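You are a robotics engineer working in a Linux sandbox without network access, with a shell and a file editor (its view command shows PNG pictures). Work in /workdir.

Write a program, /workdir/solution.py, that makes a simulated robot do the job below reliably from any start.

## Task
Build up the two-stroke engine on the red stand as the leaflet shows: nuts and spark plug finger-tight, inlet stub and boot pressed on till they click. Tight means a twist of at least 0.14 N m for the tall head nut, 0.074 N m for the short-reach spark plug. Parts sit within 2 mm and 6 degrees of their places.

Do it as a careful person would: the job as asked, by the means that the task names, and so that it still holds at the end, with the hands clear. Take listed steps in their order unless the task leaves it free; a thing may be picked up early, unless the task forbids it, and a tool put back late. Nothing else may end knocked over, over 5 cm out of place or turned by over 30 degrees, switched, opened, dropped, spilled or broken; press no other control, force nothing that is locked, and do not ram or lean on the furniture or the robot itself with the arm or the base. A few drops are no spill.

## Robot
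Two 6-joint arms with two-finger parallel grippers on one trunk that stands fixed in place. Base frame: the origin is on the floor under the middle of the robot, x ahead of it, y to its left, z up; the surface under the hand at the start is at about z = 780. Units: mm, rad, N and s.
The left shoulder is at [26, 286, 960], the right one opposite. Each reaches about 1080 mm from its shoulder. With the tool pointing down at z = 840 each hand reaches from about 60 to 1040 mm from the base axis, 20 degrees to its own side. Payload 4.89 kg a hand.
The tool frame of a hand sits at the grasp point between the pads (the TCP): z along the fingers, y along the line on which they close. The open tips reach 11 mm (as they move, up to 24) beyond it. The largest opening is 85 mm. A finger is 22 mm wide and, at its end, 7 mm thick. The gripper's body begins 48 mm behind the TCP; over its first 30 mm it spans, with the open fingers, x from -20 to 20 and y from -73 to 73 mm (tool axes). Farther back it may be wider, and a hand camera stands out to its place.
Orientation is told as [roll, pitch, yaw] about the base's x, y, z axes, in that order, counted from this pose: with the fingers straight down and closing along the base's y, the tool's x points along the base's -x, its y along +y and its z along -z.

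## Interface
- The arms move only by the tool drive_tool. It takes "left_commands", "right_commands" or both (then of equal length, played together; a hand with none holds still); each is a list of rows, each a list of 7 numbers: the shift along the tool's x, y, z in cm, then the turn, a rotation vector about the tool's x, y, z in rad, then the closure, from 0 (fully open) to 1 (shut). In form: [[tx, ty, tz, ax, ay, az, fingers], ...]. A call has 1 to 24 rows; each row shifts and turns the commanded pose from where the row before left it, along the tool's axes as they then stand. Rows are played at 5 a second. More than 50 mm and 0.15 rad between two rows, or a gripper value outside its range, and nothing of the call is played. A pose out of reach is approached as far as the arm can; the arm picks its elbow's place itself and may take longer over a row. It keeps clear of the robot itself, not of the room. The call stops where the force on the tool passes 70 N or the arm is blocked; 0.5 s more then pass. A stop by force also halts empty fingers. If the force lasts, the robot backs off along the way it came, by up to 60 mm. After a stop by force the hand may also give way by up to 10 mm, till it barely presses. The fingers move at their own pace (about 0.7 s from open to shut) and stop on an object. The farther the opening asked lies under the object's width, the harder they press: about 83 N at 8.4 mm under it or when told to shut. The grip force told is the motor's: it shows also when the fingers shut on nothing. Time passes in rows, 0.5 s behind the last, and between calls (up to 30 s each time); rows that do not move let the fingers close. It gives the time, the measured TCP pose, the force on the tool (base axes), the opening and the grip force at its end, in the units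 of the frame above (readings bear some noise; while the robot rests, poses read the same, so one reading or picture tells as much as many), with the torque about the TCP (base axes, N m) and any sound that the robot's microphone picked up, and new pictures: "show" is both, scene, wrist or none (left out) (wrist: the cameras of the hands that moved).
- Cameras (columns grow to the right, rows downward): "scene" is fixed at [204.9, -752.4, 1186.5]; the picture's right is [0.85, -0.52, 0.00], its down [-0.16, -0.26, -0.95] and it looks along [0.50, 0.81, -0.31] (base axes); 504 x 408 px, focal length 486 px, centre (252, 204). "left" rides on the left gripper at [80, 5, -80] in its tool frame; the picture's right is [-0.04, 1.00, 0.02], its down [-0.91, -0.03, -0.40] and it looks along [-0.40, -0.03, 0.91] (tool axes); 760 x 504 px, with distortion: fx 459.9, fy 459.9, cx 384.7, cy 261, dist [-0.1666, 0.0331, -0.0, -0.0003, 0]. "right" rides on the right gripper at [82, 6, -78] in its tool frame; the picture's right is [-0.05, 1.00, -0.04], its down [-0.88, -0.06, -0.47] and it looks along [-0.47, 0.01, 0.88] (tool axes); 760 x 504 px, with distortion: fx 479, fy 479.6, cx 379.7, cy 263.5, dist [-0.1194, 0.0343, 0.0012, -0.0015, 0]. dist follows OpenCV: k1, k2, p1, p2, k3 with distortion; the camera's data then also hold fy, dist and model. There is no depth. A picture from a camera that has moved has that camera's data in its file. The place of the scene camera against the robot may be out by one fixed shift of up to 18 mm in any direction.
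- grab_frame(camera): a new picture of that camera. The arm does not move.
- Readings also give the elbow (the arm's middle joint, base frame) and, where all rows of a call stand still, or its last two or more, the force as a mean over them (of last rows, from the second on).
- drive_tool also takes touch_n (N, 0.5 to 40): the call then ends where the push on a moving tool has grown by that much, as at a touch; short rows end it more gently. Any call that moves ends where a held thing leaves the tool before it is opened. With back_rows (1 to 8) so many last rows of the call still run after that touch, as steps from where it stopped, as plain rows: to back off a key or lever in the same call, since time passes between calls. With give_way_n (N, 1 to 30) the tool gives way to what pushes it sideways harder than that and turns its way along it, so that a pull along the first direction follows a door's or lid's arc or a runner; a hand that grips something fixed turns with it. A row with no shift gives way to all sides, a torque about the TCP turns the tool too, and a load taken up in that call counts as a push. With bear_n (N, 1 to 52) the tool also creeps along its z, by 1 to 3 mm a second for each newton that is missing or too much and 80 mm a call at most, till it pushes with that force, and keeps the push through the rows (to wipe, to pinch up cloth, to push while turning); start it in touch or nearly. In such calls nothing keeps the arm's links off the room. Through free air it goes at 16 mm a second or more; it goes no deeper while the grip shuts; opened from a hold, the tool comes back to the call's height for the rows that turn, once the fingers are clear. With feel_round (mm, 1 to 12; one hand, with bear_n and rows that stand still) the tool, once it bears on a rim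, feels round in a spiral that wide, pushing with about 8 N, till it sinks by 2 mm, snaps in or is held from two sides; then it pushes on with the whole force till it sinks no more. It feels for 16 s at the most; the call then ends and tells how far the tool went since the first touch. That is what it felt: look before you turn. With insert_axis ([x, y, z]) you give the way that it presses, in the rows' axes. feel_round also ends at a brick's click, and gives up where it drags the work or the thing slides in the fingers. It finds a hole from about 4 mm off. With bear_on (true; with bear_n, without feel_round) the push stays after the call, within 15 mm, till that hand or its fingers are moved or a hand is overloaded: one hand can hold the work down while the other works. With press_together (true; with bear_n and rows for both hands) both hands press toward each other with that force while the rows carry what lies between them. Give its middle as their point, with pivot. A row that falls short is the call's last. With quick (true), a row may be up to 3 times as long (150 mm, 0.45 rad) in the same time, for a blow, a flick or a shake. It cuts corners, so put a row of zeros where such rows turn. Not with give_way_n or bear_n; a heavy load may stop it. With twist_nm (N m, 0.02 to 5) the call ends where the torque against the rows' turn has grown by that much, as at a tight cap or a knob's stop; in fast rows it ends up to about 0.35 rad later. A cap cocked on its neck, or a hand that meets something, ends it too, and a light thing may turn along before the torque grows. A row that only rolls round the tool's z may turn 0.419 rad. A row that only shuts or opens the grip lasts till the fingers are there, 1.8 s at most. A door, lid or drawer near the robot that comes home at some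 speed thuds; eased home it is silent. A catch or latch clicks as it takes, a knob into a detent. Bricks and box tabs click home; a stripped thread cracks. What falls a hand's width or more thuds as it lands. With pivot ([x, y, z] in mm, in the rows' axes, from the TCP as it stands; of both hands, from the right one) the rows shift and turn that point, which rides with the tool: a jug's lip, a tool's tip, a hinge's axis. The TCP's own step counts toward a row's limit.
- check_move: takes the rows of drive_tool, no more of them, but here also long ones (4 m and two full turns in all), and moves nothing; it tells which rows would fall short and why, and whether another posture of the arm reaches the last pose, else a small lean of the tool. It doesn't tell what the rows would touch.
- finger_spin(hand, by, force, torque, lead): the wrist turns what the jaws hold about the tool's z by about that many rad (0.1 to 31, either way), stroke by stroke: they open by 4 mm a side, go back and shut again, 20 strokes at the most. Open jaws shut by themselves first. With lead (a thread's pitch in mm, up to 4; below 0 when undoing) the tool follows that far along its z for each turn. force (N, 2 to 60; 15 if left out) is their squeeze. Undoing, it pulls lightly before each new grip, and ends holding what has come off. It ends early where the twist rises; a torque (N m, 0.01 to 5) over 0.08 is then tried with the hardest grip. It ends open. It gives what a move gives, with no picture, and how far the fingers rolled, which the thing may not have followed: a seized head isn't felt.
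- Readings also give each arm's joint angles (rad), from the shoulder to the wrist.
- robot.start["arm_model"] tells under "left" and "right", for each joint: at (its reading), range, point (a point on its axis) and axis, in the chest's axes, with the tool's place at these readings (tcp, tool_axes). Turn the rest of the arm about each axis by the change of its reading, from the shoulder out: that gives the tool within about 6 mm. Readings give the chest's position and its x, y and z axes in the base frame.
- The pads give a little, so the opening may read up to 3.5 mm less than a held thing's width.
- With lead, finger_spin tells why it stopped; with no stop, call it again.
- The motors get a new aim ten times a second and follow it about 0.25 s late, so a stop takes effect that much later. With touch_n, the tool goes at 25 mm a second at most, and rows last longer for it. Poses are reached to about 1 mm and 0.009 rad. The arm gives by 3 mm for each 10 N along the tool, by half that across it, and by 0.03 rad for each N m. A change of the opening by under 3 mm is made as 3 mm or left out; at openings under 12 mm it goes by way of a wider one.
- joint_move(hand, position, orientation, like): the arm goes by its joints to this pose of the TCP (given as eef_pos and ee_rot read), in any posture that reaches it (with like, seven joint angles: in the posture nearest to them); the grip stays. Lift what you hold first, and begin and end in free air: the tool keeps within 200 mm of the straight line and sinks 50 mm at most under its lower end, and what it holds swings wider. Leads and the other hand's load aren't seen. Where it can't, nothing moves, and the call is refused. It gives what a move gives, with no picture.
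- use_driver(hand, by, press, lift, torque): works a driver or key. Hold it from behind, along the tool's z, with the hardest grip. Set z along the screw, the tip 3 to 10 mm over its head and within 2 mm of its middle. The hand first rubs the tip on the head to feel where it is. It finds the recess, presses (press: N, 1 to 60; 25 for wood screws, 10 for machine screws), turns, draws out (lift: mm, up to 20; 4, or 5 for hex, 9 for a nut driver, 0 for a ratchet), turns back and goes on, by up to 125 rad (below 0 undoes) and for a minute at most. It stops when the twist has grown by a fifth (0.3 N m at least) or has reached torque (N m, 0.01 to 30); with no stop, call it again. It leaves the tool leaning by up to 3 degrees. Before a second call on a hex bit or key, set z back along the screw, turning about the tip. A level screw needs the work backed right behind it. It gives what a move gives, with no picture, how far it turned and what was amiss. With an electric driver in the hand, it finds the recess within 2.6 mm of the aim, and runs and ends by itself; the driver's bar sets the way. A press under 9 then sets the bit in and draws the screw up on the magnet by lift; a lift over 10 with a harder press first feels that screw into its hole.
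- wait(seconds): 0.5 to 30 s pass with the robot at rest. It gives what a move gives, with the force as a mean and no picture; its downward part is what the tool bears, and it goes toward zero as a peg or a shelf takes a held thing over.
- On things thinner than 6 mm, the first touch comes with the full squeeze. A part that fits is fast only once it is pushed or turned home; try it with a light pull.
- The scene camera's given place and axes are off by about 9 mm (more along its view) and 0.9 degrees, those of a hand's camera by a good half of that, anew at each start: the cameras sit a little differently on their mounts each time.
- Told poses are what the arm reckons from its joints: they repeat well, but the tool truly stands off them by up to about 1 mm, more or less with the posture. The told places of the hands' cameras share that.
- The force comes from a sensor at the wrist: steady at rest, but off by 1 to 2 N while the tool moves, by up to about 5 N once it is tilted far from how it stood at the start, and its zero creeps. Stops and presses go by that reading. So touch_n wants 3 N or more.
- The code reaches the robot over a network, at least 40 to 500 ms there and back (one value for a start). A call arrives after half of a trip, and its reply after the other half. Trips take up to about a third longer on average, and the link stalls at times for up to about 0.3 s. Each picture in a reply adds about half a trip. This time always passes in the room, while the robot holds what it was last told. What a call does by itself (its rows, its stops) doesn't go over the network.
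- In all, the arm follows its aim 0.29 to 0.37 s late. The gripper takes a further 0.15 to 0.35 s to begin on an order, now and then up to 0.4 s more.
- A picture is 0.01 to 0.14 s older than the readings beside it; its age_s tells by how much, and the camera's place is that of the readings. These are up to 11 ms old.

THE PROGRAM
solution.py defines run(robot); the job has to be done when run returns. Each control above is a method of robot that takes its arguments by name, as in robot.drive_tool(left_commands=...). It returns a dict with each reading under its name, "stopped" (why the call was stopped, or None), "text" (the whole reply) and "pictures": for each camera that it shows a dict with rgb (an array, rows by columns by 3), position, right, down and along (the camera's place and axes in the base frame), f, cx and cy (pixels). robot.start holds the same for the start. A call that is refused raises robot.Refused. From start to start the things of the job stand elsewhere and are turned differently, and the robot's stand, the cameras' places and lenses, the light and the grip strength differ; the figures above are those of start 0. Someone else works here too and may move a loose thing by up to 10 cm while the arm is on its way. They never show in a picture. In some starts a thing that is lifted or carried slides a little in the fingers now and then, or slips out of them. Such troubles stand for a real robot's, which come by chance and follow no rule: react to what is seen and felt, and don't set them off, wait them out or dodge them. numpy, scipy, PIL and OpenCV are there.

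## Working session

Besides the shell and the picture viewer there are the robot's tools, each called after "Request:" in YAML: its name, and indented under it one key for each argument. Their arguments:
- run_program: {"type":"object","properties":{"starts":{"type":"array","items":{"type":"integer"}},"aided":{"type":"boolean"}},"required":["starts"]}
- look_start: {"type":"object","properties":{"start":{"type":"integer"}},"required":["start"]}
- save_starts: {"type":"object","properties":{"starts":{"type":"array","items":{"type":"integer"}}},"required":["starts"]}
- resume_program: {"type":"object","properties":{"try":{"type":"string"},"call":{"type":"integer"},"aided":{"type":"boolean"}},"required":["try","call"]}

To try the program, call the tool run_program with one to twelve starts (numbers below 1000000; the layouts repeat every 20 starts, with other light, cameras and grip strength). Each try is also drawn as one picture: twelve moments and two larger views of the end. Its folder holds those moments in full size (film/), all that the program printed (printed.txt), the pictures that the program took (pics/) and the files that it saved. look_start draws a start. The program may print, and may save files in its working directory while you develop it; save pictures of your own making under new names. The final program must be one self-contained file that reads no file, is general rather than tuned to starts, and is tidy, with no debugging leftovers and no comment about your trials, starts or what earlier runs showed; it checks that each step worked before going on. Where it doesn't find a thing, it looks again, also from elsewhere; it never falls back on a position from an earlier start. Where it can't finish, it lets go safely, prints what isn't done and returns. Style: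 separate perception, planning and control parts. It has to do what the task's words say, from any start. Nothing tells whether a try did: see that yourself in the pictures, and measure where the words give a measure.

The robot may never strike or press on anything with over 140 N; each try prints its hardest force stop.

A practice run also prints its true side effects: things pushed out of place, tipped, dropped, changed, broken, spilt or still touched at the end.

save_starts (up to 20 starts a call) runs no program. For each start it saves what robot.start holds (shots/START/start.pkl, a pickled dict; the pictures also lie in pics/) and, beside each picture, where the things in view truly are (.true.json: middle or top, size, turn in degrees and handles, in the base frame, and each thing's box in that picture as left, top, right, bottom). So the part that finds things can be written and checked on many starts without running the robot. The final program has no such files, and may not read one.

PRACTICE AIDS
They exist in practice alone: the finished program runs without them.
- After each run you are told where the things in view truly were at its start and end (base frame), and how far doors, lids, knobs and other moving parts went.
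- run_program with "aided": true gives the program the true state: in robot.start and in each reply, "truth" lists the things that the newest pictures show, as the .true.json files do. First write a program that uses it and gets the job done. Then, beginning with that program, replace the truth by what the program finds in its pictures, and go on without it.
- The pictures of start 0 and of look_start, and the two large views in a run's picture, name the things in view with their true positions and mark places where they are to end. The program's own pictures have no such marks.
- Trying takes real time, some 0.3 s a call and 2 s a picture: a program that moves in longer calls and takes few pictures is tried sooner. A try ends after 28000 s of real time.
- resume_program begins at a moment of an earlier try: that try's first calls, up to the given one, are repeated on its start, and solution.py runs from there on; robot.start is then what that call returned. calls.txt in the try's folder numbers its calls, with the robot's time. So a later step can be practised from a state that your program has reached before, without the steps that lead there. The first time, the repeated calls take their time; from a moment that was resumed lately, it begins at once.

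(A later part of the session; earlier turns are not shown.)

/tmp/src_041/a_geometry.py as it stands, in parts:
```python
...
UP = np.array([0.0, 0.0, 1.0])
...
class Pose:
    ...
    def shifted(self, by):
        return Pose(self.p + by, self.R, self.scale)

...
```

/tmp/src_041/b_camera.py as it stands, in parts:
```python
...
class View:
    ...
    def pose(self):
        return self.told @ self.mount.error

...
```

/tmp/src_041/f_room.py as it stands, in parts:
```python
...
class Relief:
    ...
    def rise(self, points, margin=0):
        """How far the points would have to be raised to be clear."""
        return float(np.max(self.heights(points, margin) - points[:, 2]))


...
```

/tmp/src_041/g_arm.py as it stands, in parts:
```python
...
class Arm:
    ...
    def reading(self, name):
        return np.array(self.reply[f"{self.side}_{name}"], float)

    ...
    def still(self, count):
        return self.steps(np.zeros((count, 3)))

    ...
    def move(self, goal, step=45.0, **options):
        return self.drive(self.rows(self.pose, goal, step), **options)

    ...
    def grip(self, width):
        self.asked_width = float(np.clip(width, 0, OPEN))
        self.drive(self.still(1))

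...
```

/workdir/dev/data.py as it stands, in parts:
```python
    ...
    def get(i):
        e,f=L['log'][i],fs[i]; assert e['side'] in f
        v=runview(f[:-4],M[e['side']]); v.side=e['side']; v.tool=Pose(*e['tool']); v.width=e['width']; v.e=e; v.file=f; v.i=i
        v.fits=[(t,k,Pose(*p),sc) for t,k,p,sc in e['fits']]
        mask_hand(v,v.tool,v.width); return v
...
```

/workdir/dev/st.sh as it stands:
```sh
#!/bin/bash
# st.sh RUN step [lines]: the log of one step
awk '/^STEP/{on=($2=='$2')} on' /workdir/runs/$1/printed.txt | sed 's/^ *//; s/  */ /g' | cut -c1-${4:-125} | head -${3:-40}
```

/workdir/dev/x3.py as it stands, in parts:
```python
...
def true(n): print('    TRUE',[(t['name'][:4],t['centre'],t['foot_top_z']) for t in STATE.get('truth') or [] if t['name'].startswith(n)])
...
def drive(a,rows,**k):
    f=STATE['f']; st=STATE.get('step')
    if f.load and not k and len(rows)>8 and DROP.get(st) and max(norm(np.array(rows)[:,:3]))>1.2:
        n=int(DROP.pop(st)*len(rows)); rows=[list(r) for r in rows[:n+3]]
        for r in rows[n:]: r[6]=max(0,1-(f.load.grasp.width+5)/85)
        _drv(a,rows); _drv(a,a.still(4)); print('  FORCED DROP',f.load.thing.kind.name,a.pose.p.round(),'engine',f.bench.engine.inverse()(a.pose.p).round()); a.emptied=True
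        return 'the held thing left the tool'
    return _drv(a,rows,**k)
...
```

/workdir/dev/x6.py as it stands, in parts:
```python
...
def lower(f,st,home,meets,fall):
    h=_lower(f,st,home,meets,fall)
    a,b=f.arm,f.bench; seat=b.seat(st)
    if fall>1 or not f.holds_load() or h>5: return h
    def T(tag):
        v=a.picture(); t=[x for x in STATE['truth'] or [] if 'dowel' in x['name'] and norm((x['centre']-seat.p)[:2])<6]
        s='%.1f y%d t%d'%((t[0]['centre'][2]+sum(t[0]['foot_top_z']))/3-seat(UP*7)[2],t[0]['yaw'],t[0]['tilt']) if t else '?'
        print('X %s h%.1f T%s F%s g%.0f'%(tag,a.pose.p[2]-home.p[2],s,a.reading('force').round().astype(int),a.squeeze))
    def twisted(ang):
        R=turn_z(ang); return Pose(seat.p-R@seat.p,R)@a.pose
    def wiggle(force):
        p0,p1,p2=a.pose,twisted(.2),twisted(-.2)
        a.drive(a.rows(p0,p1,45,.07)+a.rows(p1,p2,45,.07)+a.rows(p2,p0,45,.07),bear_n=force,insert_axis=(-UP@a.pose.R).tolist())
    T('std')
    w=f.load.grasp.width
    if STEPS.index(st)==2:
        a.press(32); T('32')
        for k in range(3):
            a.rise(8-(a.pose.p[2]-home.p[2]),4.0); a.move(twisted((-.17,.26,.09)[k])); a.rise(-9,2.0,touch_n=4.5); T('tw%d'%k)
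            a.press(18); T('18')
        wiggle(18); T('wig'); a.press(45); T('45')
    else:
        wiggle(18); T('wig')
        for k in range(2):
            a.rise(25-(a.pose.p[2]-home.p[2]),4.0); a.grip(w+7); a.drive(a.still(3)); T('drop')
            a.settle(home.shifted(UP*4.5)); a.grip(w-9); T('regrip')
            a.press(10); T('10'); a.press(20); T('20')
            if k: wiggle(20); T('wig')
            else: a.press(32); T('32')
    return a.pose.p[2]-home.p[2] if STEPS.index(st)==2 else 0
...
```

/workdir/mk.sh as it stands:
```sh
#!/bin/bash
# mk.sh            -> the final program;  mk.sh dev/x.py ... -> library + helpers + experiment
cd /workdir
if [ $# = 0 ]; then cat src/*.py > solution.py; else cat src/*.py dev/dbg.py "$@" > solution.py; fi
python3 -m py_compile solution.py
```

```bash
cd /workdir && cat dev/sh.py dev/at.py; cat src/e_world.py
```

```text
# sh.py RUN i j k ... [half=130 k=2 cols=5 raw=1 full=1]: crops of logged pictures with the fits drawn -> v/a.png
from data import *
o=dict(half=130,k=2,cols=5,raw=0,full=0,gain=1); ims=[]
for a in sys.argv[1:]:
    if '=' in a: o[a.split('=')[0]]=eval(a.split('=')[1])
for a in sys.argv[1:]:
    if '=' in a: continue
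    if 'start' in a: G=loadrun(a); nm=a.split('start')[1]; continue
    v=G(int(a)); it=[(k,p) for t,k,p,s in v.fits if k!='engine']
    c=np.mean([p(KINDS[k].middle) for k,p in it],0) if it else v.pose([0,0,150])
    im=overlay(v,[] if o['raw'] else it,o['k'],None if o['full'] else o['half'],centre=c,gain=o['gain'])
    ims.append(label(im,'s%s #%s '%(nm,a)+' '.join('%s %.2f'%(t,s) for t,k,p,s in v.fits[:2] if k!='engine')))
while len(ims)%min(o['cols'],len(ims)): ims.append(ims[0]*0)
cv2.imwrite('/workdir/v/a.png',np.vstack([np.hstack(ims[i:i+o['cols']]) for i in range(0,len(ims),o['cols'])]))
# at.py RUN x,y,z i j k ... : raw crops round a point
from data import *
ims=[]
for a in sys.argv[1:]:
    if 'start' in a: G=loadrun(a); nm=a[9:]
    elif ',' in a: c=np.array(eval(a),float)
    else:
        v=G(int(a)); ims.append(label(overlay(v,[(k,p) for t,k,p,s in v.fits if k!='engine'],2,100,centre=c),nm+' #'+a))
while len(ims)%min(6,len(ims)): ims.append(ims[0]*0)
cv2.imwrite('/workdir/v/a.png',np.vstack([np.hstack(ims[i:i+6]) for i in range(0,len(ims),6)]))
# =====================================================================================
# Perception: what is known of the bench
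# =====================================================================================

def spot_engine(view, table_z):
    """The engine, roughly, in one picture from afar."""
    places = busiest(CRANKCASE, grid(view.on_level([view.centre], table_z)[0], 280, 9), [view], 0.5)
    guesses = sweep(CRANKCASE.shape, stances(CRANKCASE, 1.0), places, [view], 9, 6)
    return measure_engine(guesses, [view], 0)


def measure_engine(guesses, views, rise):
    doubt = leeway((9, 9, rise), (0, 0, 0.2), 0.05)
    poses = [fit(CRANKCASE.shape, guess, views, doubt, (), (12, 9, 6, 4, 3, 2, 2), np.zeros(3)) for guess in guesses]
    return best_of(Thing(CRANKCASE, pose, support(CRANKCASE.shape, pose, views)) for pose in poses)


def find_engine(rough, views):
    """The engine's place and size, from calibrated views and a rough pose."""
    poses = [Pose(UP * z, rough.R, size) for size in (0.95, 1.0, 1.05) for z in range(-24, 25, 6)]
    engine = measure_engine(sweep(CRANKCASE.shape, poses, grid(rough.p, 48, 6), views, 6, 3), views, 9)
    return measure_engine(turned_about(engine.pose, engine.pose.p, 4), views, 9)   # deck and studs are square


class Bench:
    """The engine with the parts put on it so far, the two boards, and the parts that still lie about."""

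    def __init__(self, engine):
        self.engine = engine                    # its pose; the origin is on the table
        self.fitted = {}                        # for each step done, the part's pose in the engine's frame
        self.boards = {}                        # the tray, the rack, and for each kind of gasket its trestle
        self.tray_slid = False                  # whether the tray has been moved to make room; that is done once at most
        self.loose = []
        self.doubted = []                       # things that a close look did not bear out, or that are not to be had

    def of_kind(self, kind):
        return [thing for thing in self.loose if thing.kind is kind]

    def shift(self, by):
        self.engine = self.engine.shifted(by)
        for thing in [*self.boards.values(), *self.loose]:
            thing.pose = thing.pose.shifted(by)

    def engine_shape(self):
        shape = Shape().join(CRANKCASE.shape)
        for step, pose in self.fitted.items():
            shape.join(step.kind.shape, pose)
        return shape

    def covers(self):
        return [(self.engine_shape(), self.engine)]

    def fixtures(self):
        return self.covers() + [(TRAY.shape, self.boards[TRAY].pose)]

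    def bodies(self, things):
        return self.covers() + [(thing.kind.shape, thing.pose) for thing in [*self.boards.values(), *things]]

    def relief(self, centre, cell, *without):
        bodies = self.bodies(thing for thing in self.loose if thing not in without)
        known = np.vstack([[(0, -700, 0), (0, 700, 0)]] + [pose(shape.corners[0]) for shape, pose in self.bodies(self.loose)])
        ahead, aside, _ = (known - self.engine.p).T
        behind = Pose(self.engine.p + (max(185, ahead[np.abs(aside + 40) < 200].max() + 95), -40, 0))
        return Relief(self.engine.p[2], [*bodies, (LEAFLET_ROOM, behind)], centre, cell, known)

    def seat(self, step):
        """The pose in which the step's part belongs."""
        foot = np.array(step.seat, float)
        for done, pose in self.fitted.items():
            if done.kind is step.on:
                foot[:2] = pose(UP * (foot[2] + step.meets - pose.p[2]))[:2]
        return self.engine @ Pose(foot)

    def note_fitted(self, step, offset):
        """Adds the step's part to the engine. A rigid part that is home has its height from its seat, not from pictures."""
        offset = offset if step.kind in GASKETS else replace(offset, p=offset.p * FLAT)
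        self.fitted[step] = self.engine.inverse() @ self.seat(step) @ offset

    def follow_engine(self, views, about, covers=(), shift=4.0):
        """Corrects the engine's pose by what the pictures show of it round a point. Returns how well it then fits."""
        about = self.engine.inverse()(about)
        shape = self.engine_shape().near(about, 110)
        doubt = leeway((shift, shift, 0.0), (0, 0, shift / 100))
        guesses, reaches = [self.engine], (4, 3, 2, 2)
        if shift > 1:
            middle = at_height(self.engine(about), self.engine.p[2] + 100)
            turned = [Pose(np.zeros(3), turn_z(yaw)) @ self.engine.shifted(-middle) for yaw in (-0.06, 0, 0.06)]
            guesses, reaches = guesses + sweep(shape, turned, grid(middle, 21, 3), views, 3, 2), (9, 6, 4, 3, 2, 2)
        poses = [fit(shape, guess, views, doubt, covers, reaches, about) for guess in guesses]
        scores = [support(shape, pose, views, covers) for pose in poses]
        if max(scores) > 0.25:
            self.engine = poses[np.argmax(scores)]
        return max(scores)

    def follow_nest(self, view):
        """Corrects the tray's pose by what a picture shows of its nest. Returns how it has slid."""
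        tray, before = self.boards[TRAY], self.boards[TRAY].pose
        tray.pose = fit(TRAY.shape.near(NEST.p, 45), before, [view], leeway((2, 2, 0), (0, 0, 0.02)), (), (9, 6, 4, 3, 2))
        return tray.pose @ before.inverse()

    def on_seat(self, step, views):
        """The part that the pictures show on the step's seat, or on the way down to it."""
        kind, seat, covers = step.kind, self.seat(step), self.covers()
        doubt = leeway((1, 1, 3), (0.02, 0.02, 0.03 if kind.folds else 0.3))
        best = Thing(kind, seat)
        for z in np.arange(0, step.meets, 3):
            if z < 8 or best.sureness < 1:
                guesses = rolled(kind, seat @ Pose(UP * z))
                poses = [fit(kind.shape, guess, views, doubt, covers, (4, 3, 2, 2)) for guess in guesses]
                best = best_of([best] + [rated(kind, pose, views, covers) for pose in poses])
        return best_of([best, refine(kind, best.pose, views, covers, **LOOSELY)]) if kind in GASKETS else best

    def search(self, wanted, centre, reach, views, hints=(), doubted=(), upright=False):
        """Finds things that rest on the table, the tray or the engine, across a low edge, or as in one of the hints."""
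        covers = self.fixtures()
        ground = Relief(self.engine.p[2], covers, centre, 2.0, cells=400)
        fitted = [Thing(step.kind, self.engine @ pose) for step, pose in self.fitted.items()]
        known = [*self.loose, *self.boards.values(), *fitted, Thing(CRANKCASE, self.engine)]
        rings = [self.seat(step) for step in STEPS if step.kind is WASHER] + [self.boards[TRAY].pose @ Pose(np.array(RING_HOLDER))]
        known += [Thing(WASHER, ring) for ring in rings]    # these look like washers

        def places_for(kind):
            places = grid(at_height(centre, 0), reach, kind.step)
            for thing in known:
                if thing.kind is kind:
                    places = places[norm((places - thing.middle)[:, :2]) > 8]
            low, high = ground.heights(places, -6), ground.heights(places, 20)
            edge = (high - low > 4) & (high - low < 18)
            levels = np.r_[ground.heights(places), high[edge], (low + high)[edge] / 2]
            return np.vstack([places, places[edge], places[edge]]) + np.outer(levels, UP)

        def judged(thing):
            thing = grounded(top_up(thing), ground.heights(thing.middle[None])[0], views, covers)
            return credited(thing, ground, views, covers, doubted)

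        seen = []
        for kind, count in wanted.items():
            things = []
            for tilts in [(0,)] if upright else zip(kind.tilts) if kind in CASTINGS else [kind.tilts]:
                things += candidates(kind, stances(kind, self.engine.scale, tilts), places_for(kind), views, count, covers)
            things += [polished(refine(kind, hint, views, covers), views, covers) for hint in hints]
            things = [judged(thing) for thing in things]
            likeliest = pick_out({kind: count + 2}, things, known)
            unsure = [thing for thing in likeliest if thing.sureness < 1.2]
            seen += things + [judged(tipped(thing, views, covers)) for thing in unsure if len(likeliest) - len(unsure) < count]
        return pick_out(wanted, seen, known)

    def find_tray(self, centre, reach, views):
        places = grid(at_height(centre, self.engine.p[2]), reach, TRAY.step)
        guesses = sweep(TRAY.shape, stances(TRAY, self.engine.scale), places, views, TRAY.step, 8)
        level = dict(rise=0.0, tilt=0.0)
        return best_of(right_way_round(refine(TRAY, guess, views, **level), views, **level) for guess in guesses)

    def place_rack(self):
        """The rack lies under the two gaskets."""
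        scale = self.engine.scale
        base, head = (self.of_kind(kind)[0].pose.p - UP * TRESTLE.height * scale for kind in GASKETS)
        for key, kind, place in ((RACK, RACK, base), (BASE_GASKET, TRESTLE, base), (HEAD_GASKET, TRESTLE, head)):
            self.boards[key] = Thing(kind, Pose(place, turn_z(heading(base - head)), scale))

    def doubt(self, thing):
        """Forgets a thing that was not to be had where it was seen."""
        self.loose.remove(thing)
        self.doubted.append(thing)

    def hemmed_in(self, kind):
        """Whether a thing of this kind lies where the tray and the engine's stand are close together."""
        return any(all(shape.distance(pose.inverse()(thing.middle)) < 25 + kind.height for shape, pose in self.fixtures())
                   for thing in self.of_kind(kind))

    def nested(self, kind):
        """The thing of this kind that lies in the tray's nest, if any."""
        to_nest = (self.boards[TRAY].pose @ NEST).inverse()
        return next((thing for thing in self.of_kind(kind) if all(np.abs(to_nest(thing.middle)[:2]) < NEST_ROOM)), None)

    def free_perches(self, thing):
        """The raised places from which a flat thing can be taken by its edges, each with what it costs."""
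        board, spots = PERCHES[thing.kind]
        others = [other.middle for other in self.loose if other is not thing]
        spots = self.boards[board].pose(spots) if board in self.boards else []
        return [(spot, min(k, 1.5)) for k, spot in enumerate(spots) if all(norm(spot - at) > 20 for at in others)]

    def free_spots(self, without, count):
        """Places on and beside the tray where a thing can be put down, each with how crowded it is."""
        tray = self.boards[TRAY].pose
        relief = self.relief(tray.p, 2.0, without)
        spots = tray(grid(np.array([40.0, 0.0, 0.0]), (140, 100), 10))
        spots[:, 2] = relief.heights(spots)
        spots = spots[(relief.heights(spots, 14) - relief.heights(spots, -14) < 0.5) & (spots[:, 2] < tray.p[2] + 11)]
        room = sum(relief.heights(spots, r) - relief.heights(spots, -min(r, 32)) < 0.5 for r in (20, 26, 32, 40, 50))
        crowding, found = 0.4 * (5 - room) + norm(spots - without.middle) / 1000, []
        for k in np.argsort(crowding):
            if len(found) < count and all(norm(spots[k] - spot) > 35 for spot, _ in found):
                found.append((spots[k], crowding[k]))
        return found
```

```bash
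cd /workdir/dev && python3 sh.py 041_start291 54 59 60 61 91 92 93 98 half=130 k=2 cols=4 raw=1; python3 - <<'E'
import pickle
L=pickle.load(open('/workdir/runs/041_start291/log.pkl','rb'))['log']
for i in (54,61,62,69,70,77,78,85,86,93,94,98,99,106,107):
    t=L[i].get('truth') or []
    print(i,[ (x['name'],{k:v for k,v in x.items() if k not in('name','box')}) for x in t if 'green' in x['name'] or 'base' in x['name'] or 'paper' in x['name']])
print([x['name'] for x in L[61]['truth']])
E
```

```text
54 [('green base gasket', {'centre': [498.0, 129.0, 808.0], 'size': [73.0, 73.0, 1.0], 'yaw': -81.0, 'tilt': 0, 'foot_top_z': [807.0, 809.0]})]
61 [('green base gasket', {'centre': [498.0, 130.0, 809.0], 'size': [73.0, 73.0, 1.0], 'yaw': -81.0, 'tilt': 0, 'foot_top_z': [807.0, 811.0]})]
62 [('green base gasket', {'centre': [498.0, 130.0, 809.0], 'size': [73.0, 73.0, 1.0], 'yaw': -81.0, 'tilt': 0, 'foot_top_z': [807.0, 811.0]})]
69 [('green base gasket', {'centre': [498.0, 130.0, 809.0], 'size': [73.0, 73.0, 1.0], 'yaw': -81.0, 'tilt': 0, 'foot_top_z': [807.0, 811.0]})]
70 [('green base gasket', {'centre': [498.0, 130.0, 809.0], 'size': [73.0, 73.0, 1.0], 'yaw': -81.0, 'tilt': 0, 'foot_top_z': [807.0, 811.0]})]
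77 [('green base gasket', {'centre': [499.0, 130.0, 810.0], 'size': [73.0, 73.0, 1.0], 'yaw': -81.0, 'tilt': 0, 'foot_top_z': [808.0, 812.0]})]
78 [('green base gasket', {'centre': [499.0, 130.0, 810.0], 'size': [73.0, 73.0, 1.0], 'yaw': -81.0, 'tilt': 0, 'foot_top_z': [808.0, 812.0]})]
85 [('green base gasket', {'centre': [499.0, 130.0, 810.0], 'size': [73.0, 73.0, 1.0], 'yaw': -81.0, 'tilt': 0, 'foot_top_z': [808.0, 812.0]})]
86 [('green base gasket', {'centre': [499.0, 130.0, 810.0], 'size': [73.0, 73.0, 1.0], 'yaw': -81.0, 'tilt': 0, 'foot_top_z': [808.0, 812.0]})]
93 [('green base gasket', {'centre': [499.0, 130.0, 811.0], 'size': [73.0, 73.0, 1.0], 'yaw': -81.0, 'tilt': 0, 'foot_top_z': [809.0, 814.0]})]
94 [('green base gasket', {'centre': [499.0, 130.0, 811.0], 'size': [73.0, 73.0, 1.0], 'yaw': -81.0, 'tilt': 0, 'foot_top_z': [809.0, 814.0]})]
98 [('green base gasket', {'centre': [504.0, 131.0, 810.0], 'size': [73.0, 73.0, 1.0], 'yaw': -81.0, 'tilt': 5, 'foot_top_z': [806.0, 814.0]})]
99 [('green base gasket', {'centre': [504.0, 131.0, 810.0], 'size': [73.0, 73.0, 1.0], 'yaw': -81.0, 'tilt': 5, 'foot_top_z': [806.0, 814.0]})]
106 [('green base gasket', {'centre': [504.0, 130.0, 811.0], 'size': [73.0, 73.0, 1.0], 'yaw': -81.0, 'tilt': 5, 'foot_top_z': [806.0, 815.0]})]
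107 [('green base gasket', {'centre': [504.0, 130.0, 811.0], 'size': [73.0, 73.0, 1.0], 'yaw': -81.0, 'tilt': 5, 'foot_top_z': [806.0, 815.0]})]
['reed valve block', 'green base gasket', 'finned cylinder barrel', 'copper head gasket', 'cylinder head', 'hollow dowel', 'hollow dowel', 'rubber inlet stub', 'tall head nut', 'tall head nut', 'tall head nut', 'tall head nut', 'short-reach spark plug', 'spark plug boot', 'cylinder board', 'stand-mounted crankcase']
```

View /workdir/v/a.png

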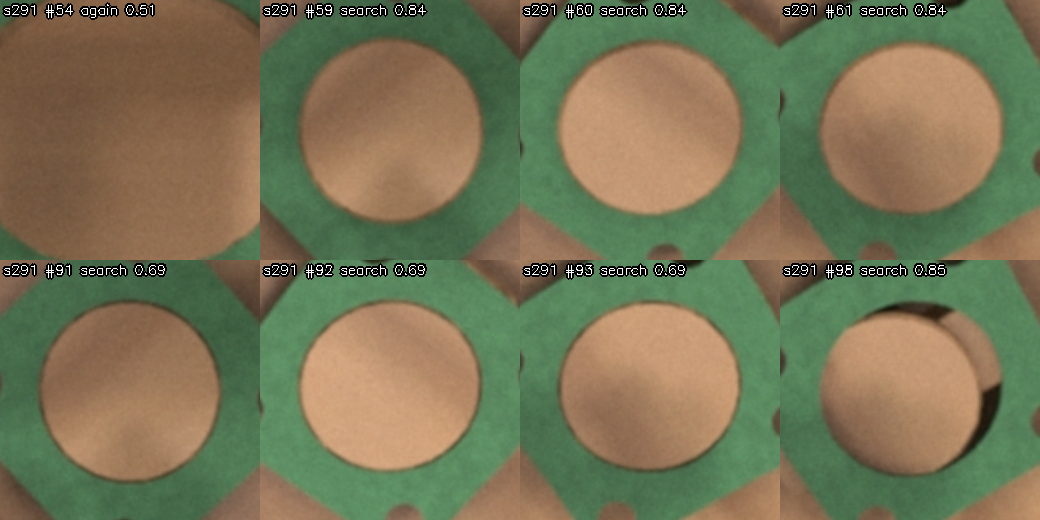

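```bash
cd /workdir && for r in runs/040_* runs/041_* runs/037_* runs/035_*; do echo "$(basename $r) $(dev/st.sh $(basename $r) 4 8 110 | grep -E '^plan|to4 |^levels|^light' | head -4 | sed 's/plan seat //; s/ a0.00.*//; s/ Tz.*//; s/^[0-9]* to4//; s/light//' | tr '\n' ' ' | cut -c1-170) $(dev/st.sh $(basename $r) 4 12 110 | grep -E '^hand' | head -1 | cut -c9-60)"; done; head -c 1500 runs/041_start291/calls.txt; grep -n "^22[0-9]\|^23[0-9]" runs/041_start291/calls.txt | cut -c1-250
```

```text
040_start260 [504. 196. 805.] 1.2/0.0  d[-0.2 0.2 -7.7] F[-0.2 0.1 -0.1]  w 71.8 asked 71.4 reads 71.7 f 2.2 levels 71.4:2.2   0.72 [-0.11 -0.29 -0. ] [-0.1 -1.2 -0.2] w71.7/2
040_start263 [595. 234. 795.] 1.2/0.0  d[-0.3 1.3 -6.1] F[0.5 0.5 0.1]  d[ 1. -0.4 -1.1] F[-0.1 0.2 0.2]  w 71.5 asked 70.6 reads 71.6 f 5.2   0.57 [-0.23 -0.15 0. ] [-0. 0. 0.2] w71.2/4
040_start264 [654. 207. 802.] 1.8/0.0  d[-0.4 0. -8. ] F[ 0. -0.5 0.7]  w 79.2 asked 78.4 reads 79.3 f 2.6 levels 78.4:2.6   0.77 [-0.17 0.09 0. ] [-0. -0. -0.4] w79.3/3
040_start267 [580. 264. 806.] 1.3/0.0  d[-0.7 0.6 -7.4] F[ 0.2 -0.1 0.2]  w 74.2 asked 73.4 reads 74.0 f 3.9 levels 73.4:3.9   0.52 [-0.64 -0.33 -0. ] [ 0. 0. -0.1] w74.0/4
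040_start269 [351. 294. 803.] 1.3/0.0  d[-0.3 -0.8 -6.5] F[-0.2 0.2 0.5]  d[-0.2 1.1 -1. ] F[-0.5 -0.3 0.6]  w 74.1 asked 73.4 reads 74.0 f 2.4   0.68 [ 0.16 -0.03 0. ] [-0. -0. 0.2] w74.0/2
040_start270 [565. 307. 800.] 2.0/0.0  d[ 0.2 1.1 -7.7] F[-0.3 -0.2 -0.1]  w 80.1 asked 79.5 reads 79.9 f 2.6 levels 79.5:2.6   0.69 [ 0.56 -0.26 -0. ] [-0. 0. -0.1] w79.9/2
040_start271 [498. 129. 808.] 1.2/0.0  d[ 0.1 -0.2 -6.9] F[-0.5 -0.5 0.3]  w 72.9 asked 72.5 reads 72.8 f 3.2 levels 72.5:3.2  
040_start272 [615. 199. 806.] 1.4/0.0  d[ 0.2 -0.2 -7.3] F[-0.3 -0.4 1. ]  w 71.7 asked 71.5 reads 72.0 f 3.5 levels 71.5:3.5   0.70 [ 0.17 -0.02 0. ] [-0. -0. 0.] w72.0/3
040_start274 [293. 205. 813.] 1.2/0.0  d[ 0.7 0.9 -7.1] F[-1. 0.1 -0.2]  w 72.9 asked 71.7 reads 72.3 f 4.3 levels 72.5:1.3 71.7:4.3   0.72 [0.44 0.46 0. ] [-0. -0. -0.2] w72.3/4
040_start276 [567. 200. 806.] 1.5/0.0  d[ 0.2 -0.1 -6.7] F[-0.5 0.5 0.7]  w 77.5 asked 76.5 reads 76.8 f 3.7 levels 77.1:0.7 76.5:3.7   0.57 [-0.65 -0.04 -0. ] [0. 0. 0.] w76.8/4
040_start277 [670. 124. 797.] 4.4/0.0  d[-0.9 0.6 -8.2] F[0.5 1.5 0.6]  w 77.4 asked 76.6 reads 76.8 f 3.5 levels 77.4:0.7 76.6:3.5   0.53 [-0.57 0.19 0. ] [-0. 0. -0.] w76.8/4
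040_start278 [524. 261. 797.] 1.3/0.0  d[ 0.6 1. -6.6] F[-0.1 -0.4 0.3]  w 76.4 asked 75.6 reads 76.0 f 3.6 levels 75.6:3.6   0.61 [-0.57 0.23 -0. ] [ 0. 0. -0.2] w76.0/4
041_start280 [505. 196. 805.] 1.2/0.0  d[-0.2 -0.1 -7.4] F[-0.3 0.6 -0.3]  w 71.8 asked 71.4 reads 71.6 f 2.2 levels 71.4:2.2   0.70 [-0.01 -0.03 0. ] [-0. 0. 0.1] w71.6/2
041_start281 [341. 285. 807.] 1.2/0.0  d[ 0.6 -0.5 -7.2] F[0.3 0.1 0.5]  w 71.6 asked 71.4 reads 71.5 f 1.9 levels 71.4:1.9  3 0.75 [ 0.14 -0.17 -0. ] [ 0.1 -0.6 0.1] w71.5/2
041_start282 [404. 149. 810.] 2.2/0.0  d[ 0.2 -0.7 -9.1] F[-0.1 -1.5 0. ]  w 81.2 asked 80.4 reads 81.3 f 2.6 levels 80.4:2.6   0.67 [-0.07 -0.05 -0. ] [-0. -0. 0.1] w81.3/2
041_start283 [596. 234. 794.] 1.2/0.0  d[ 0.2 -0.1 -7.7] F[0.1 0.3 0.8]  w 71.5 asked 70.7 reads 71.6 f 4.1 levels 71.5:1.3 70.7:4.1   0.67 [ 0.27 0.29 -0. ] [-0. -0. -0.] w71.6/4
041_start285 [606. 186. 812.] 1.2/0.0  d[ 0.2 -1.4 -8.7] F[0.5 0.1 0.6]  w 71.2 asked 70.8 reads 71.2 f 2.2 levels 71.8:1.0 71.6:0.8 70.8:2.2   0.62 [ 2.18 -0.53 -1.91] [ 0.6 -5.1 0.2] w71.2/3
041_start286 [412. 225. 801.] 1.2/0.0  d[ 0.1 -0.1 -6.4] F[ 0.6 -0.5 -0.5]  w 71.5 asked 70.7 reads 71.5 f 3.7 levels 71.3:0.6 70.7:3.7  4 0.75 [ 0.03 -0.16 0. ] [ 0. -0. -0.1] w71.5/4
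041_start287 [580. 264. 806.] 1.4/0.0  d[ 1.7 0.3 -8.1] F[-0.3 0.6 1.2]  w 74.3 asked 73.5 reads 74.5 f 3.5 levels 73.5:3.5   0.75 [-0.09 -0.34 -0. ] [-0.1 -0.8 -0. ] w74.5/3
041_start288 [447. 185. 797.] 2.2/0.0  d[ 1.5 -0.6 -7.3] F[0.3 0.3 0.5]  w 80.9 asked 80.3 reads 80.9 f 4.1 levels 80.3:4.1   0.72 [0.3 0.02 0. ] [-0. -0. 0.] w80.9/4
041_start291 [499. 130. 809.] 1.2/0.0  d[ 0.7 0.1 -7.5] F[-0.7 0.5 0.5]  w 72.8 asked 72.2 reads 73.2 f 3.2 levels 73.4:0.8 72.8:0.8 72.2:3.2  
041_start293 [318. 272. 798.] 1.2/0.0  d[ 0.7 -0.8 -8.6] F[-0.5 -0.3 -0.6]  w 70.5 asked 69.5 reads 70.0 f 4.1 levels 75.7:1.0 70.5:1.0 74.9:0.6 69.5:4.1   0.56 [-0.48 -0.01 0. ] [ 0. 0. -0.1] w70.0/4
041_start295 [508. 263. 809.] 1.0/0.0  d[ 0.8 -0.1 -6.6] F[-0.3 -0.9 0. ]  d[-1. 0.2 -1.1] F[ 0.1 -0.2 -0.3]  w 74.9 asked 74.5 reads 74.8 f 2.3   0.76 [0.38 0.19 0. ] [-0. -0. -0.] w74.8/3
041_start299 [480. 125. 807.] 1.3/0.0  d[-0.3 -0.9 -7.6] F[0.8 0.3 0.7]  w 74.0 asked 73.4 reads 74.1 f 3.9 levels 73.4:3.9   0.69 [-0.14 -0.2 -0. ] [-0.1 -0.8 0. ] w74.1/4
037_start220  
037_start221 [342. 285. 806.] 1.2/0.0  d[ 0.6 -0.2 -8.1] F[1. 0.5 0.2]  w 71.6 asked 70.5 reads 70.8 f 3.8 levels 71.4:0.9 70.6:4.1 70.9:4.1 71.1:0.8 70.5:3.8   0.50 [-0.44 0.02 -0. ] [-0. 0. 0.] w70.8/4
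037_start222 [404. 149. 809.] 2.2/0.0  d[ 0.2 0. -6.1] F[0.7 0.7 0.6]  d[-0.2 -0.1 -1.4] F[0.5 0.7 0.1]  w 81.2 asked 80.4 reads 80.8 f 3.3   0.47 [-0.24 0.31 -0. ] [-0. 0. 0.2] w80.8/3
037_start226 [412. 226. 801.] 1.2/0.0  d[ 0.1 -0.5 -6.2] F[ 0.4 0. -0.1]  d[-0.3 0.8 -1.1] F[-0.4 0.3 0.1]  w 71.5 asked 70.6 reads 71.3 f 3.3   0.62 [-0.47 0.56 -0.01] [ 0. 0. -0.1] w71.3/4
037_start227 [579. 264. 807.] 0.9/0.0  d[-1. -0.9 -6.4] F[ 0.8 -0.1 1. ]  d[ 1. 0.7 -1.3] F[1.3 0. 1.1]  w 74.3 asked 73.5 reads 74.5 f 2.7   0.72 [-0.74 -0.02 -0. ] [ 0. -0. 0.] w74.5/3
037_start228 [448. 186. 798.] 2.2/0.0  d[ 1.8 0.1 -6.3] F[ 0. 0.1 -0.6]  w 80.9 asked 80.3 reads 80.8 f 2.3 levels 80.3:2.3   0.74 [ 0.22 0.01 -0.63] [ 0. -0.3 0.1] w80.8/3
037_start229 [350. 295. 803.] 0.8/0.0  d[-0.5 -1.2 -7.4] F[-1.3 0.5 0.5]  w 74.1 asked 73.5 reads 74.1 f 1.0 levels 73.3:4.5 73.2:4.5 73.4:0.9 73.2:5.0 73.5:1.0   0.64 [1.01 0.15 0. ] [0. 0. 0.3] w74.1/1
037_start230 [564. 307. 802.] 2.0/0.0  d[ 0.3 -0.2 -7. ] F[-2. 1.2 0.2]  w 80.2 asked 79.4 reads 80.1 f 3.2 levels 79.4:3.2  8 0.70 [-0.06 0.22 1.2 ] [-0.2 0.1 -0.1] w80.1/4
037_start232 [616. 198. 807.] 1.5/0.0  d[ 0.2 -0.1 -7.7] F[-0.4 0.2 0. ]  w 71.9 asked 71.2 reads 71.9 f 1.0 levels 71.1:3.9 70.9:4.2 71.0:4.6 71.2:1.0  
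037_start233 [318. 271. 797.] 1.2/0.0  d[ 0.1 0.7 -7.1] F[ 0.7 -0.2 -0.2]  w 70.3 asked 69.5 reads 70.4 f 3.1 levels 69.5:3.5 69.5:3.1   0.75 [0.25 0.05 0. ] [-0.1 -1. -0.3] w70.4/4
037_start236 [568. 200. 806.] 1.5/0.0  d[ 0. 0.7 -8.3] F[ 0.6 -0.4 -0.1]  w 77.6 asked 76.4 reads 76.8 f 3.1 levels 76.4:3.1   0.45 [-0.86 0.3 0. ] [-0. 0. 0.] w76.8/4
037_start239 [481. 126. 807.] 1.3/0.0  d[ 0.2 -0.2 -7.5] F[ 0.5 -0.1 -0.6]  w 74.1 asked 73.5 reads 74.0 f 3.0 levels 73.5:3.0   0.75 [0.28 0.51 0. ] [-0.2 -0.8 -0. ] w74.0/3
035_start203 [596. 234. 795.] 1.2/0.0  d[-0.1 0. -6.9] F[0.4 0. 0.8]  w 71.4 asked 70.7 reads 71.6 f 4.3 levels 71.4:1.3 70.6:3.5 70.9:0.6 70.7:4.3 70.7:4.3   0.65 [ 0.36 0.12 -0. ] [-0. 0. 0.2] w71.6/4
035_start204 [654. 209. 803.] 1.8/0.0  d[ 0.2 -0.3 -7.7] F[-0.5 0.4 0.5]  w 79.1 asked 78.4 reads 79.2 f 1.9 levels 78.3:4.3 78.2:4.1 78.4:1.9   0.76 [ 0.35 0.28 -0. ] [ 0.1 -0.9 0.1] w79.2/3
035_start205 [606. 187. 813.] 1.2/0.0  d[ 0.5 0.4 -8.4] F[ 1.2 -0.5 0.9]  w 71.3 asked 70.3 reads 70.8 f 3.9 levels 71.5:0.7 70.5:4.1 70.7:1.5 70.3:3.9   0.24 [-1.88 -0.05 -2.52] [-0.2 -0.2 0.9] w70.8/4
035_start207  
035_start209 [351. 295. 803.] 0.8/0.0  d[-0.3 0.1 -8.5] F[0.2 0.6 0.4]  w 74.1 asked 73.6 reads 74.0 f 3.2 levels 73.3:4.5 73.6:3.2   0.74 [0.03 0.35 0. ] [-0.1 -1.1 -0.1] w74.0/3
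035_start210  
035_start211 [498. 129. 809.] 1.2/0.0  d[ 0.8 -0.3 -6.5] F[-0.3 0.3 0.1]  w 72.7 asked 72.0 reads 72.9 f 7.7 levels 72.5:4.2 72.8:0.9 72.2:7.1 72.4:0.9 72.2:1.1 72.0:7.0 72.3:0.9 72.1  0.67 [ 0.15 -0.03 -0. ] [0. 3.4 0.5] w72.9/8
035_start214 [293. 205. 814.] 1.2/0.0  d[ 1.2 -0.1 -6.9] F[ 0. -0.5 0.2]  w 72.7 asked 71.9 reads 72.4 f 5.5 levels 72.5:1.7 71.9:4.9 71.7:4.9 72.0:1.0 71.8:4.9 72.0:0.9 71.8:5.4 71.9  0.55 [-0.17 -0.21 -0. ] [ 0. 0. -0.2] w72.4/4
035_start215 [509. 263. 809.] 1.0/0.0  d[ 0.7 0.7 -7.3] F[ 0.7 -0.5 0.3]  w 74.9 asked 74.5 reads 74.9 f 2.7 levels 74.5:2.7   0.69 [ 0.44 0.06 -0. ] [-0. -0. -0.2] w74.9/3
035_start216  
035_start217 [669. 124. 796.] 4.4/0.0  d[-0.2 -0.1 -7.6] F[ 0. -0.2 0.3]  w 77.5 asked 76.5 reads 77.2 f 3.2 levels 77.3:1.3 76.5:3.2   0.56 [-0.78 0.14 0. ] [0. 0. 0.2] w77.2/3
035_start218 [525. 260. 797.] 1.3/0.0  d[ 0. 0.1 -8.7] F[0.9 0. 0. ]  w 76.4 asked 75.6 reads 76.2 f 3.0 levels 75.4:3.9 75.6:3.0   0.75 [-0.33 -0.15 0. ] [ 0. -0. -0.3] w76.2/3
1 3.4 s drive_tool
2 6.1 s drive_tool
3 6.3 s grab_frame
4 11.8 s drive_tool
5 12.0 s grab_frame
6 16.2 s drive_tool
7 16.4 s grab_frame
8 20.6 s drive_tool
9 20.7 s grab_frame
10 23.4 s drive_tool
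11 23.5 s grab_frame
12 26.6 s drive_tool
13 26.8 s grab_frame
14 32.1 s drive_tool
15 32.2 s grab_frame
16 37.0 s drive_tool
17 37.1 s grab_frame
18 40.8 s drive_tool
19 40.9 s grab_frame
20 45.0 s drive_tool
21 45.2 s grab_frame
22 47.9 s drive_tool
23 48.0 s grab_frame
24 80.4 s drive_tool
25 81.4 s drive_tool
26 82.4 s drive_tool
27 84.3 s drive_tool
28 85.8 s drive_tool
29 90.0 s drive_tool
30 93.3 s drive_tool
31 93.4 s grab_frame
32 97.3 s drive_tool
33 97.5 s grab_frame
34 101.5 s drive_tool
35 101.7 s grab_frame
36 105.5 s drive_tool
37 105.7 s grab_frame
38 108.4 s drive_tool
39 108.5 s grab_frame
40 111.6 s drive_tool
41 111.8 s grab_frame
42 116.0 s drive_tool
43 116.2 s grab_frame
44 120.5 s drive_tool
45 120.6 s grab_frame
46 123.5 s drive_tool
47 123.6 s grab_frame
48 148.4 s drive_tool
49 148.6 s grab_frame
50 152.9 s drive_tool
51 153.0 s grab_frame
52 157.3 s drive_tool
53 157.5 s grab_frame
54 161.2 s drive_tool
55 167.9 s drive_tool
56 168.0 s grab_frame
57 169.2 s drive_tool
58 170.1 s drive_tool
59 172.7 s drive_tool
60 174.9 s drive_tool
61 176.9 s drive_tool
62 177.0 s grab_frame
63 182.8 s drive_tool
64 183.8 s drive_tool
65 183.9 s grab_frame
66 185.1 s drive_tool
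67 186.1 s drive_tool
68 187.0 s drive_tool
69 188.0 s drive_tool
70 189.7 s drive_tool
71 19220:220 470.4 s grab_frame
221:221 475.3 s drive_tool
222:222 479.6 s drive_tool
223:223 479.7 s grab_frame
224:224 480.9 s drive_tool
225:225 481.9 s drive_tool
226:226 482.9 s drive_tool
227:227 483.9 s drive_tool
228:228 485.0 s drive_tool
229:229 486.4 s drive_tool
230:230 487.7 s drive_tool
231:231 488.9 s drive_tool
232:232 490.3 s drive_tool
233:233 491.7 s drive_tool
234:234 493.0 s drive_tool
235:235 494.2 s drive_tool
236:236 495.4 s drive_tool
237:237 496.6 s drive_tool
238:238 497.9 s drive_tool
239:239 499.3 s drive_tool
```

```bash
cd /workdir && python3 - <<'E'
import pickle
S=pickle.load(open('runs/041_start291/log.pkl','rb'))['states']
import numpy as np
m=S[4]['model']
open('dev/m8.py','w').write('from numpy import array\nMODEL=%r\n'%(m,))
E
wc dev/m8.py
cat > dev/x8.py <<'E'

def run(robot):
    robot.start['arm_model']=MODEL
    robot.start['pictures']={'left':robot.grab_frame(camera='left')['pictures']['left']}
    STATE.update(calls=0)
    a=Arm(robot,'left'); p0=a.pose
    def tell(tag,pic=False):
        s=''
        if pic:
            r=robot.grab_frame(camera='left'); s=[(x['centre'],x['tilt'],x['yaw'],x['foot_top_z']) for x in r['truth'] if 'green' in x['name']]
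        print(tag,((a.pose.p-p0.p)@p0.R).round(1),'F',(a.reading('force')@p0.R).round(1),'w%.1f/%.1f'%(a.width,a.squeeze),s)
    print(p0.p,p0.R)
    a.drive(a.still(4)); tell('start',1)
    a.grip(72.2); a.drive(a.still(4)); tell('grip',1)
    for k in range(1,11):
        a.move(p0.shifted(UP*k)); a.drive(a.still(4)); tell('up',k%2==0)
E
./mk.sh dev/m8.py dev/x8.py
```

```text
   2  184 1513 dev/m8.py
```

Request:
resume_program:
  try: "041_start291"
  call: 228
  aided: true

```text
start 291: the program ran to its end; ended at 517 s after 31 calls; force stops 0; side effects: none; picture: runs/042_start291/film.png
truly, at the start (base frame, mm): reed valve block middle [695.0, -179.0, 803.0], turned 11.0 degrees; green base gasket middle [498.0, 129.0, 808.0], turned -81.0 degrees; finned cylinder barrel middle [639.0, 152.0, 831.0], turned -81.0 degrees; copper head gasket middle [477.0, 258.0, 808.0], turned 113.0 degrees; cylinder head middle [614.0, 269.0, 815.0], turned -37.0 degrees; hollow dowel middle [792.0, -423.0, 791.0], turned -108.0 degrees; head washer middle [529.0, -258.0, 802.0], turned 107.0 degrees; hollow dowel middle [652.0, -293.0, 799.0], turned 19.0 degrees; head washer middle [534.0, -300.0, 802.0], turned -82.0 degrees; head washer middle [540.0, -342.0, 802.0], turned -103.0 degrees; head washer middle [545.0, -383.0, 802.0], turned 91.0 degrees; rubber inlet stub middle [755.0, -330.0, 808.0], turned -128.0 degrees; tall head nut middle [661.0, -268.0, 799.0], turned -116.0 degrees; tall head nut middle [537.0, -368.0, 799.0], turned -88.0 degrees; tall head nut middle [605.0, -434.0, 799.0], turned -35.0 degrees; tall head nut middle [588.0, -401.0, 799.0], turned -1.0 degrees
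truly, at the end (base frame, mm): reed valve block middle [652.0, -114.0, 856.0], turned -69.0 degrees; green base gasket middle [498.0, 130.0, 809.0], turned -81.0 degrees; finned cylinder barrel middle [639.0, 153.0, 831.0], turned -81.0 degrees; copper head gasket middle [478.0, 259.0, 808.0], turned 113.0 degrees; cylinder head middle [615.0, 269.0, 815.0], turned -38.0 degrees; hollow dowel middle [590.0, -34.0, 874.0], turned -108.0 degrees; head washer middle [529.0, -258.0, 802.0], turned 107.0 degrees; hollow dowel middle [660.0, -63.0, 874.0], turned -153.0 degrees; head washer middle [535.0, -300.0, 802.0], turned -82.0 degrees; head washer middle [541.0, -342.0, 802.0], turned -103.0 degrees; head washer middle [546.0, -383.0, 802.0], turned 91.0 degrees; rubber inlet stub middle [652.0, -114.0, 880.0], turned -164.0 degrees; tall head nut middle [661.0, -268.0, 799.0], turned -116.0 degrees; tall head nut middle [537.0, -368.0, 799.0], turned -88.0 degrees; tall head nut middle [605.0, -434.0, 799.0], turned -35.0 degrees; tall head nut middle [589.0, -401.0, 799.0], turned -1.0 degrees
[498.6 129.9 820. ] [[-0.99 -0.16 -0.  ]
 [-0.16  0.99  0.  ]
 [ 0.    0.   -1.  ]]
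start [0.2 0.  0. ] F [ 0.4  0.3 -0.4] w81.2/0.1 [([498.0, 129.0, 808.0], 0, -81.0, [807.0, 809.0])]
grip [ 0.1 -0.3 -0.3] F [ 0.4 -1.  -1.1] w73.2/2.0 [([498.0, 130.0, 808.0], 0, -81.0, [807.0, 810.0])]
up [ 0.  -0.3 -0.4] F [-0.2  0.4 -0.8] w72.8/2.9 
up [ 0.1  0.5 -0.8] F [0.9 0.4 4.4] w72.8/1.7 [([498.0, 130.0, 809.0], 0, -81.0, [807.0, 811.0])]
up [ 0.2  0.8 -4.4] F [ 0.6  0.6 -0.3] w72.4/0.0 
up [-0.5 -0.7 -4.8] F [-0.1  2.4 -0.8] w72.4/0.5 [([498.0, 130.0, 809.0], 0, -81.0, [807.0, 810.0])]
up [ 0.6 -0.3 -4.9] F [-0.   0.8  0. ] w72.4/0.2 
up [-1.   0.2 -5.8] F [0.5 0.6 0. ] w72.4/0.1 [([498.0, 130.0, 809.0], 0, -81.0, [807.0, 810.0])]
up [ 0.7 -0.4 -6.6] F [0.  0.4 0.2] w72.4/0.1 
up [ 0.3  0.7 -7.6] F [0.1 0.3 0. ] w72.4/0.0 [([498.0, 130.0, 809.0], 0, -81.0, [807.0, 810.0])]
up [-0.5 -0.1 -9.8] F [-0.   0.7  0.7] w72.4/0.0 
up [ 0.3  0.7 -9.8] F [ 0.4  0.1 -0.2] w72.4/0.0 [([498.0, 130.0, 809.0], 0, -81.0, [807.0, 810.0])]
```

```bash
cd /workdir && python3 - <<'E'
s=open('dev/x8.py').read()
i=s.index("    for k in range(1,11)")
s=s[:i]+'''    for k in range(3):
        rows=[[0,0,-0.025,0,0,s*0.1,a.closure] for s in (1,1,1,-1,-1,-1,-1,-1,-1,1,1,1)]
        a.drive(rows+a.still(3)); tell('twist',1)
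    a.rise(10,8.0); tell('up',1)
'''
open('dev/x8.py','w').write(s)
E
./mk.sh dev/m8.py dev/x8.py
```

```text
(no output)
```

Request:
resume_program:
  try: "041_start291"
  call: 228
  aided: true

```text
start 291: the program ran to its end; ended at 505 s after 15 calls; force stops 0; side effects: none; picture: runs/043_start291/film.png
truly, at the start (base frame, mm): reed valve block middle [695.0, -179.0, 803.0], turned 11.0 degrees; green base gasket middle [498.0, 129.0, 808.0], turned -81.0 degrees; finned cylinder barrel middle [639.0, 152.0, 831.0], turned -81.0 degrees; copper head gasket middle [477.0, 258.0, 808.0], turned 113.0 degrees; cylinder head middle [614.0, 269.0, 815.0], turned -37.0 degrees; hollow dowel middle [792.0, -423.0, 791.0], turned -108.0 degrees; head washer middle [529.0, -258.0, 802.0], turned 107.0 degrees; hollow dowel middle [652.0, -293.0, 799.0], turned 19.0 degrees; head washer middle [534.0, -300.0, 802.0], turned -82.0 degrees; head washer middle [540.0, -342.0, 802.0], turned -103.0 degrees; head washer middle [545.0, -383.0, 802.0], turned 91.0 degrees; rubber inlet stub middle [755.0, -330.0, 808.0], turned -128.0 degrees; tall head nut middle [661.0, -268.0, 799.0], turned -116.0 degrees; tall head nut middle [537.0, -368.0, 799.0], turned -88.0 degrees; tall head nut middle [605.0, -434.0, 799.0], turned -35.0 degrees; tall head nut middle [588.0, -401.0, 799.0], turned -1.0 degrees
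truly, at the end (base frame, mm): reed valve block middle [652.0, -114.0, 856.0], turned -69.0 degrees; green base gasket middle [496.0, 135.0, 810.0], turned -70.0 degrees; finned cylinder barrel middle [627.0, 190.0, 831.0], turned -67.0 degrees; copper head gasket middle [446.0, 254.0, 808.0], turned 127.0 degrees; cylinder head middle [578.0, 296.0, 815.0], turned -24.0 degrees; hollow dowel middle [590.0, -34.0, 874.0], turned -108.0 degrees; head washer middle [529.0, -258.0, 802.0], turned 107.0 degrees; hollow dowel middle [660.0, -63.0, 874.0], turned -153.0 degrees; head washer middle [535.0, -300.0, 802.0], turned -82.0 degrees; head washer middle [541.0, -342.0, 802.0], turned -103.0 degrees; head washer middle [546.0, -383.0, 802.0], turned 91.0 degrees; rubber inlet stub middle [652.0, -114.0, 880.0], turned -164.0 degrees; tall head nut middle [661.0, -268.0, 799.0], turned -116.0 degrees; tall head nut middle [537.0, -368.0, 799.0], turned -88.0 degrees; tall head nut middle [605.0, -434.0, 799.0], turned -35.0 degrees; tall head nut middle [589.0, -401.0, 799.0], turned -1.0 degrees
[498.6 129.9 820. ] [[-0.99 -0.16 -0.  ]
 [-0.16  0.99  0.  ]
 [ 0.    0.   -1.  ]]
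start [0.2 0.  0. ] F [ 0.4  0.3 -0.4] w81.2/0.1 [([498.0, 129.0, 808.0], 0, -81.0, [807.0, 809.0])]
grip [ 0.1 -0.3 -0.3] F [ 0.7 -1.  -1.2] w73.2/2.0 [([498.0, 130.0, 808.0], 0, -81.0, [807.0, 810.0])]
twist [-0.4  0.  -1.6] F [-0.9  1.4 -0.5] w72.8/39.7 [([498.0, 130.0, 809.0], 0, -81.0, [807.0, 811.0])]
      499  d[ 0.  -0.7  3.1] F[-0.3  0.4 -0.5] Tz-0.01 w72.4/0 the held thing left the tool; the commanded pose is now the measured o 
twist [-0.3 -0.6 -4.7] F [0.2 0.4 0.5] w72.4/0.1 [([497.0, 133.0, 810.0], 0, -70.0, [806.0, 813.0])]
twist [-0.1 -0.7 -7.5] F [ 0.2  0.  -0.1] w72.4/0.0 [([496.0, 135.0, 810.0], 0, -70.0, [806.0, 814.0])]
up [ -0.2  -0.5 -17.8] F [-0.1  0.7  0.2] w72.4/0.1 [([496.0, 135.0, 810.0], 0, -70.0, [806.0, 814.0])]
```

```bash
cd /workdir; ls runs/043_start291 shots | head -40; python3 - <<'E'
import json,glob,numpy as np
for s in range(20):
    T={}
    for f in glob.glob('shots/%d/pics/*.true.json'%s)+glob.glob('shots/%d/*.true.json'%s):
        j=json.load(open(f))
        j=j if isinstance(j,list) else j.get('things',j)
        for x in j: T[x['name']]=x
    g=T.get('green base gasket'); b=T.get('cylinder board'); c=T.get('copper head gasket')
    if g and c:
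        d=np.subtract(g['centre'],c['centre']); h=np.degrees(np.arctan2(d[1],d[0]))
        print(s,g['size'],g['yaw'],g['tilt'],g.get('foot_top_z'),b and b['yaw'],'rel %.0f'%((g['yaw']-h)%360), c['size'])
E
```

```text
runs/043_start291:
calls.txt
film
film.png
pics
printed.txt
solution.py

shots:
0
1
10
1009
1010
11
12
13
14
15
16
17
18
19
2
20
29
3
30
32
4
40
49
5
50
500012
6
7
8
9
0 [72.0, 72.0, 1.0] -84.0 0 [804.0, 806.0] None rel 0 [72.0, 72.0, 1.0]
1 [72.0, 72.0, 1.0] -82.0 0 [806.0, 807.0] None rel 360 [72.0, 72.0, 1.0]
2 [81.0, 81.0, 1.0] -88.0 0 [808.0, 810.0] None rel 360 [81.0, 81.0, 1.0]
3 [72.0, 72.0, 1.0] -93.0 0 [794.0, 795.0] None rel 1 [72.0, 72.0, 1.0]
4 [79.0, 79.0, 1.0] -100.0 0 [803.0, 804.0] None rel 359 [79.0, 79.0, 1.0]
5 [71.0, 71.0, 1.0] -101.0 0 [811.0, 814.0] None rel 0 [71.0, 71.0, 1.0]
6 [72.0, 72.0, 1.0] -100.0 0 [801.0, 802.0] None rel 360 [72.0, 72.0, 1.0]
7 [74.0, 74.0, 1.0] -93.0 0 [806.0, 807.0] None rel 360 [74.0, 74.0, 1.0]
8 [81.0, 81.0, 1.0] -79.0 0 [797.0, 798.0] None rel 0 [81.0, 81.0, 1.0]
9 [74.0, 74.0, 1.0] -87.0 0 [802.0, 804.0] None rel 359 [74.0, 74.0, 1.0]
10 [80.0, 80.0, 1.0] -101.0 0 [800.0, 802.0] None rel 2 [80.0, 80.0, 1.0]
11 [73.0, 73.0, 1.0] -81.0 0 [807.0, 809.0] None rel 360 [73.0, 73.0, 1.0]
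12 [72.0, 72.0, 1.0] -90.0 0 [805.0, 806.0] None rel 359 [72.0, 72.0, 1.0]
13 [70.0, 70.0, 1.0] -80.0 0 [797.0, 798.0] None rel 0 [70.0, 70.0, 1.0]
14 [73.0, 73.0, 1.0] -87.0 0 [813.0, 814.0] None rel 1 [73.0, 73.0, 1.0]
15 [75.0, 75.0, 1.0] -86.0 0 [808.0, 809.0] None rel 360 [75.0, 75.0, 1.0]
16 [77.0, 77.0, 1.0] -86.0 0 [806.0, 807.0] None rel 0 [77.0, 77.0, 1.0]
17 [78.0, 78.0, 1.0] -100.0 0 [797.0, 798.0] None rel 1 [78.0, 78.0, 1.0]
18 [76.0, 76.0, 1.0] -82.0 0 [797.0, 798.0] None rel 358 [76.0, 76.0, 1.0]
19 [74.0, 74.0, 1.0] -74.0 0 [806.0, 808.0] None rel 1 [74.0, 74.0, 1.0]
```

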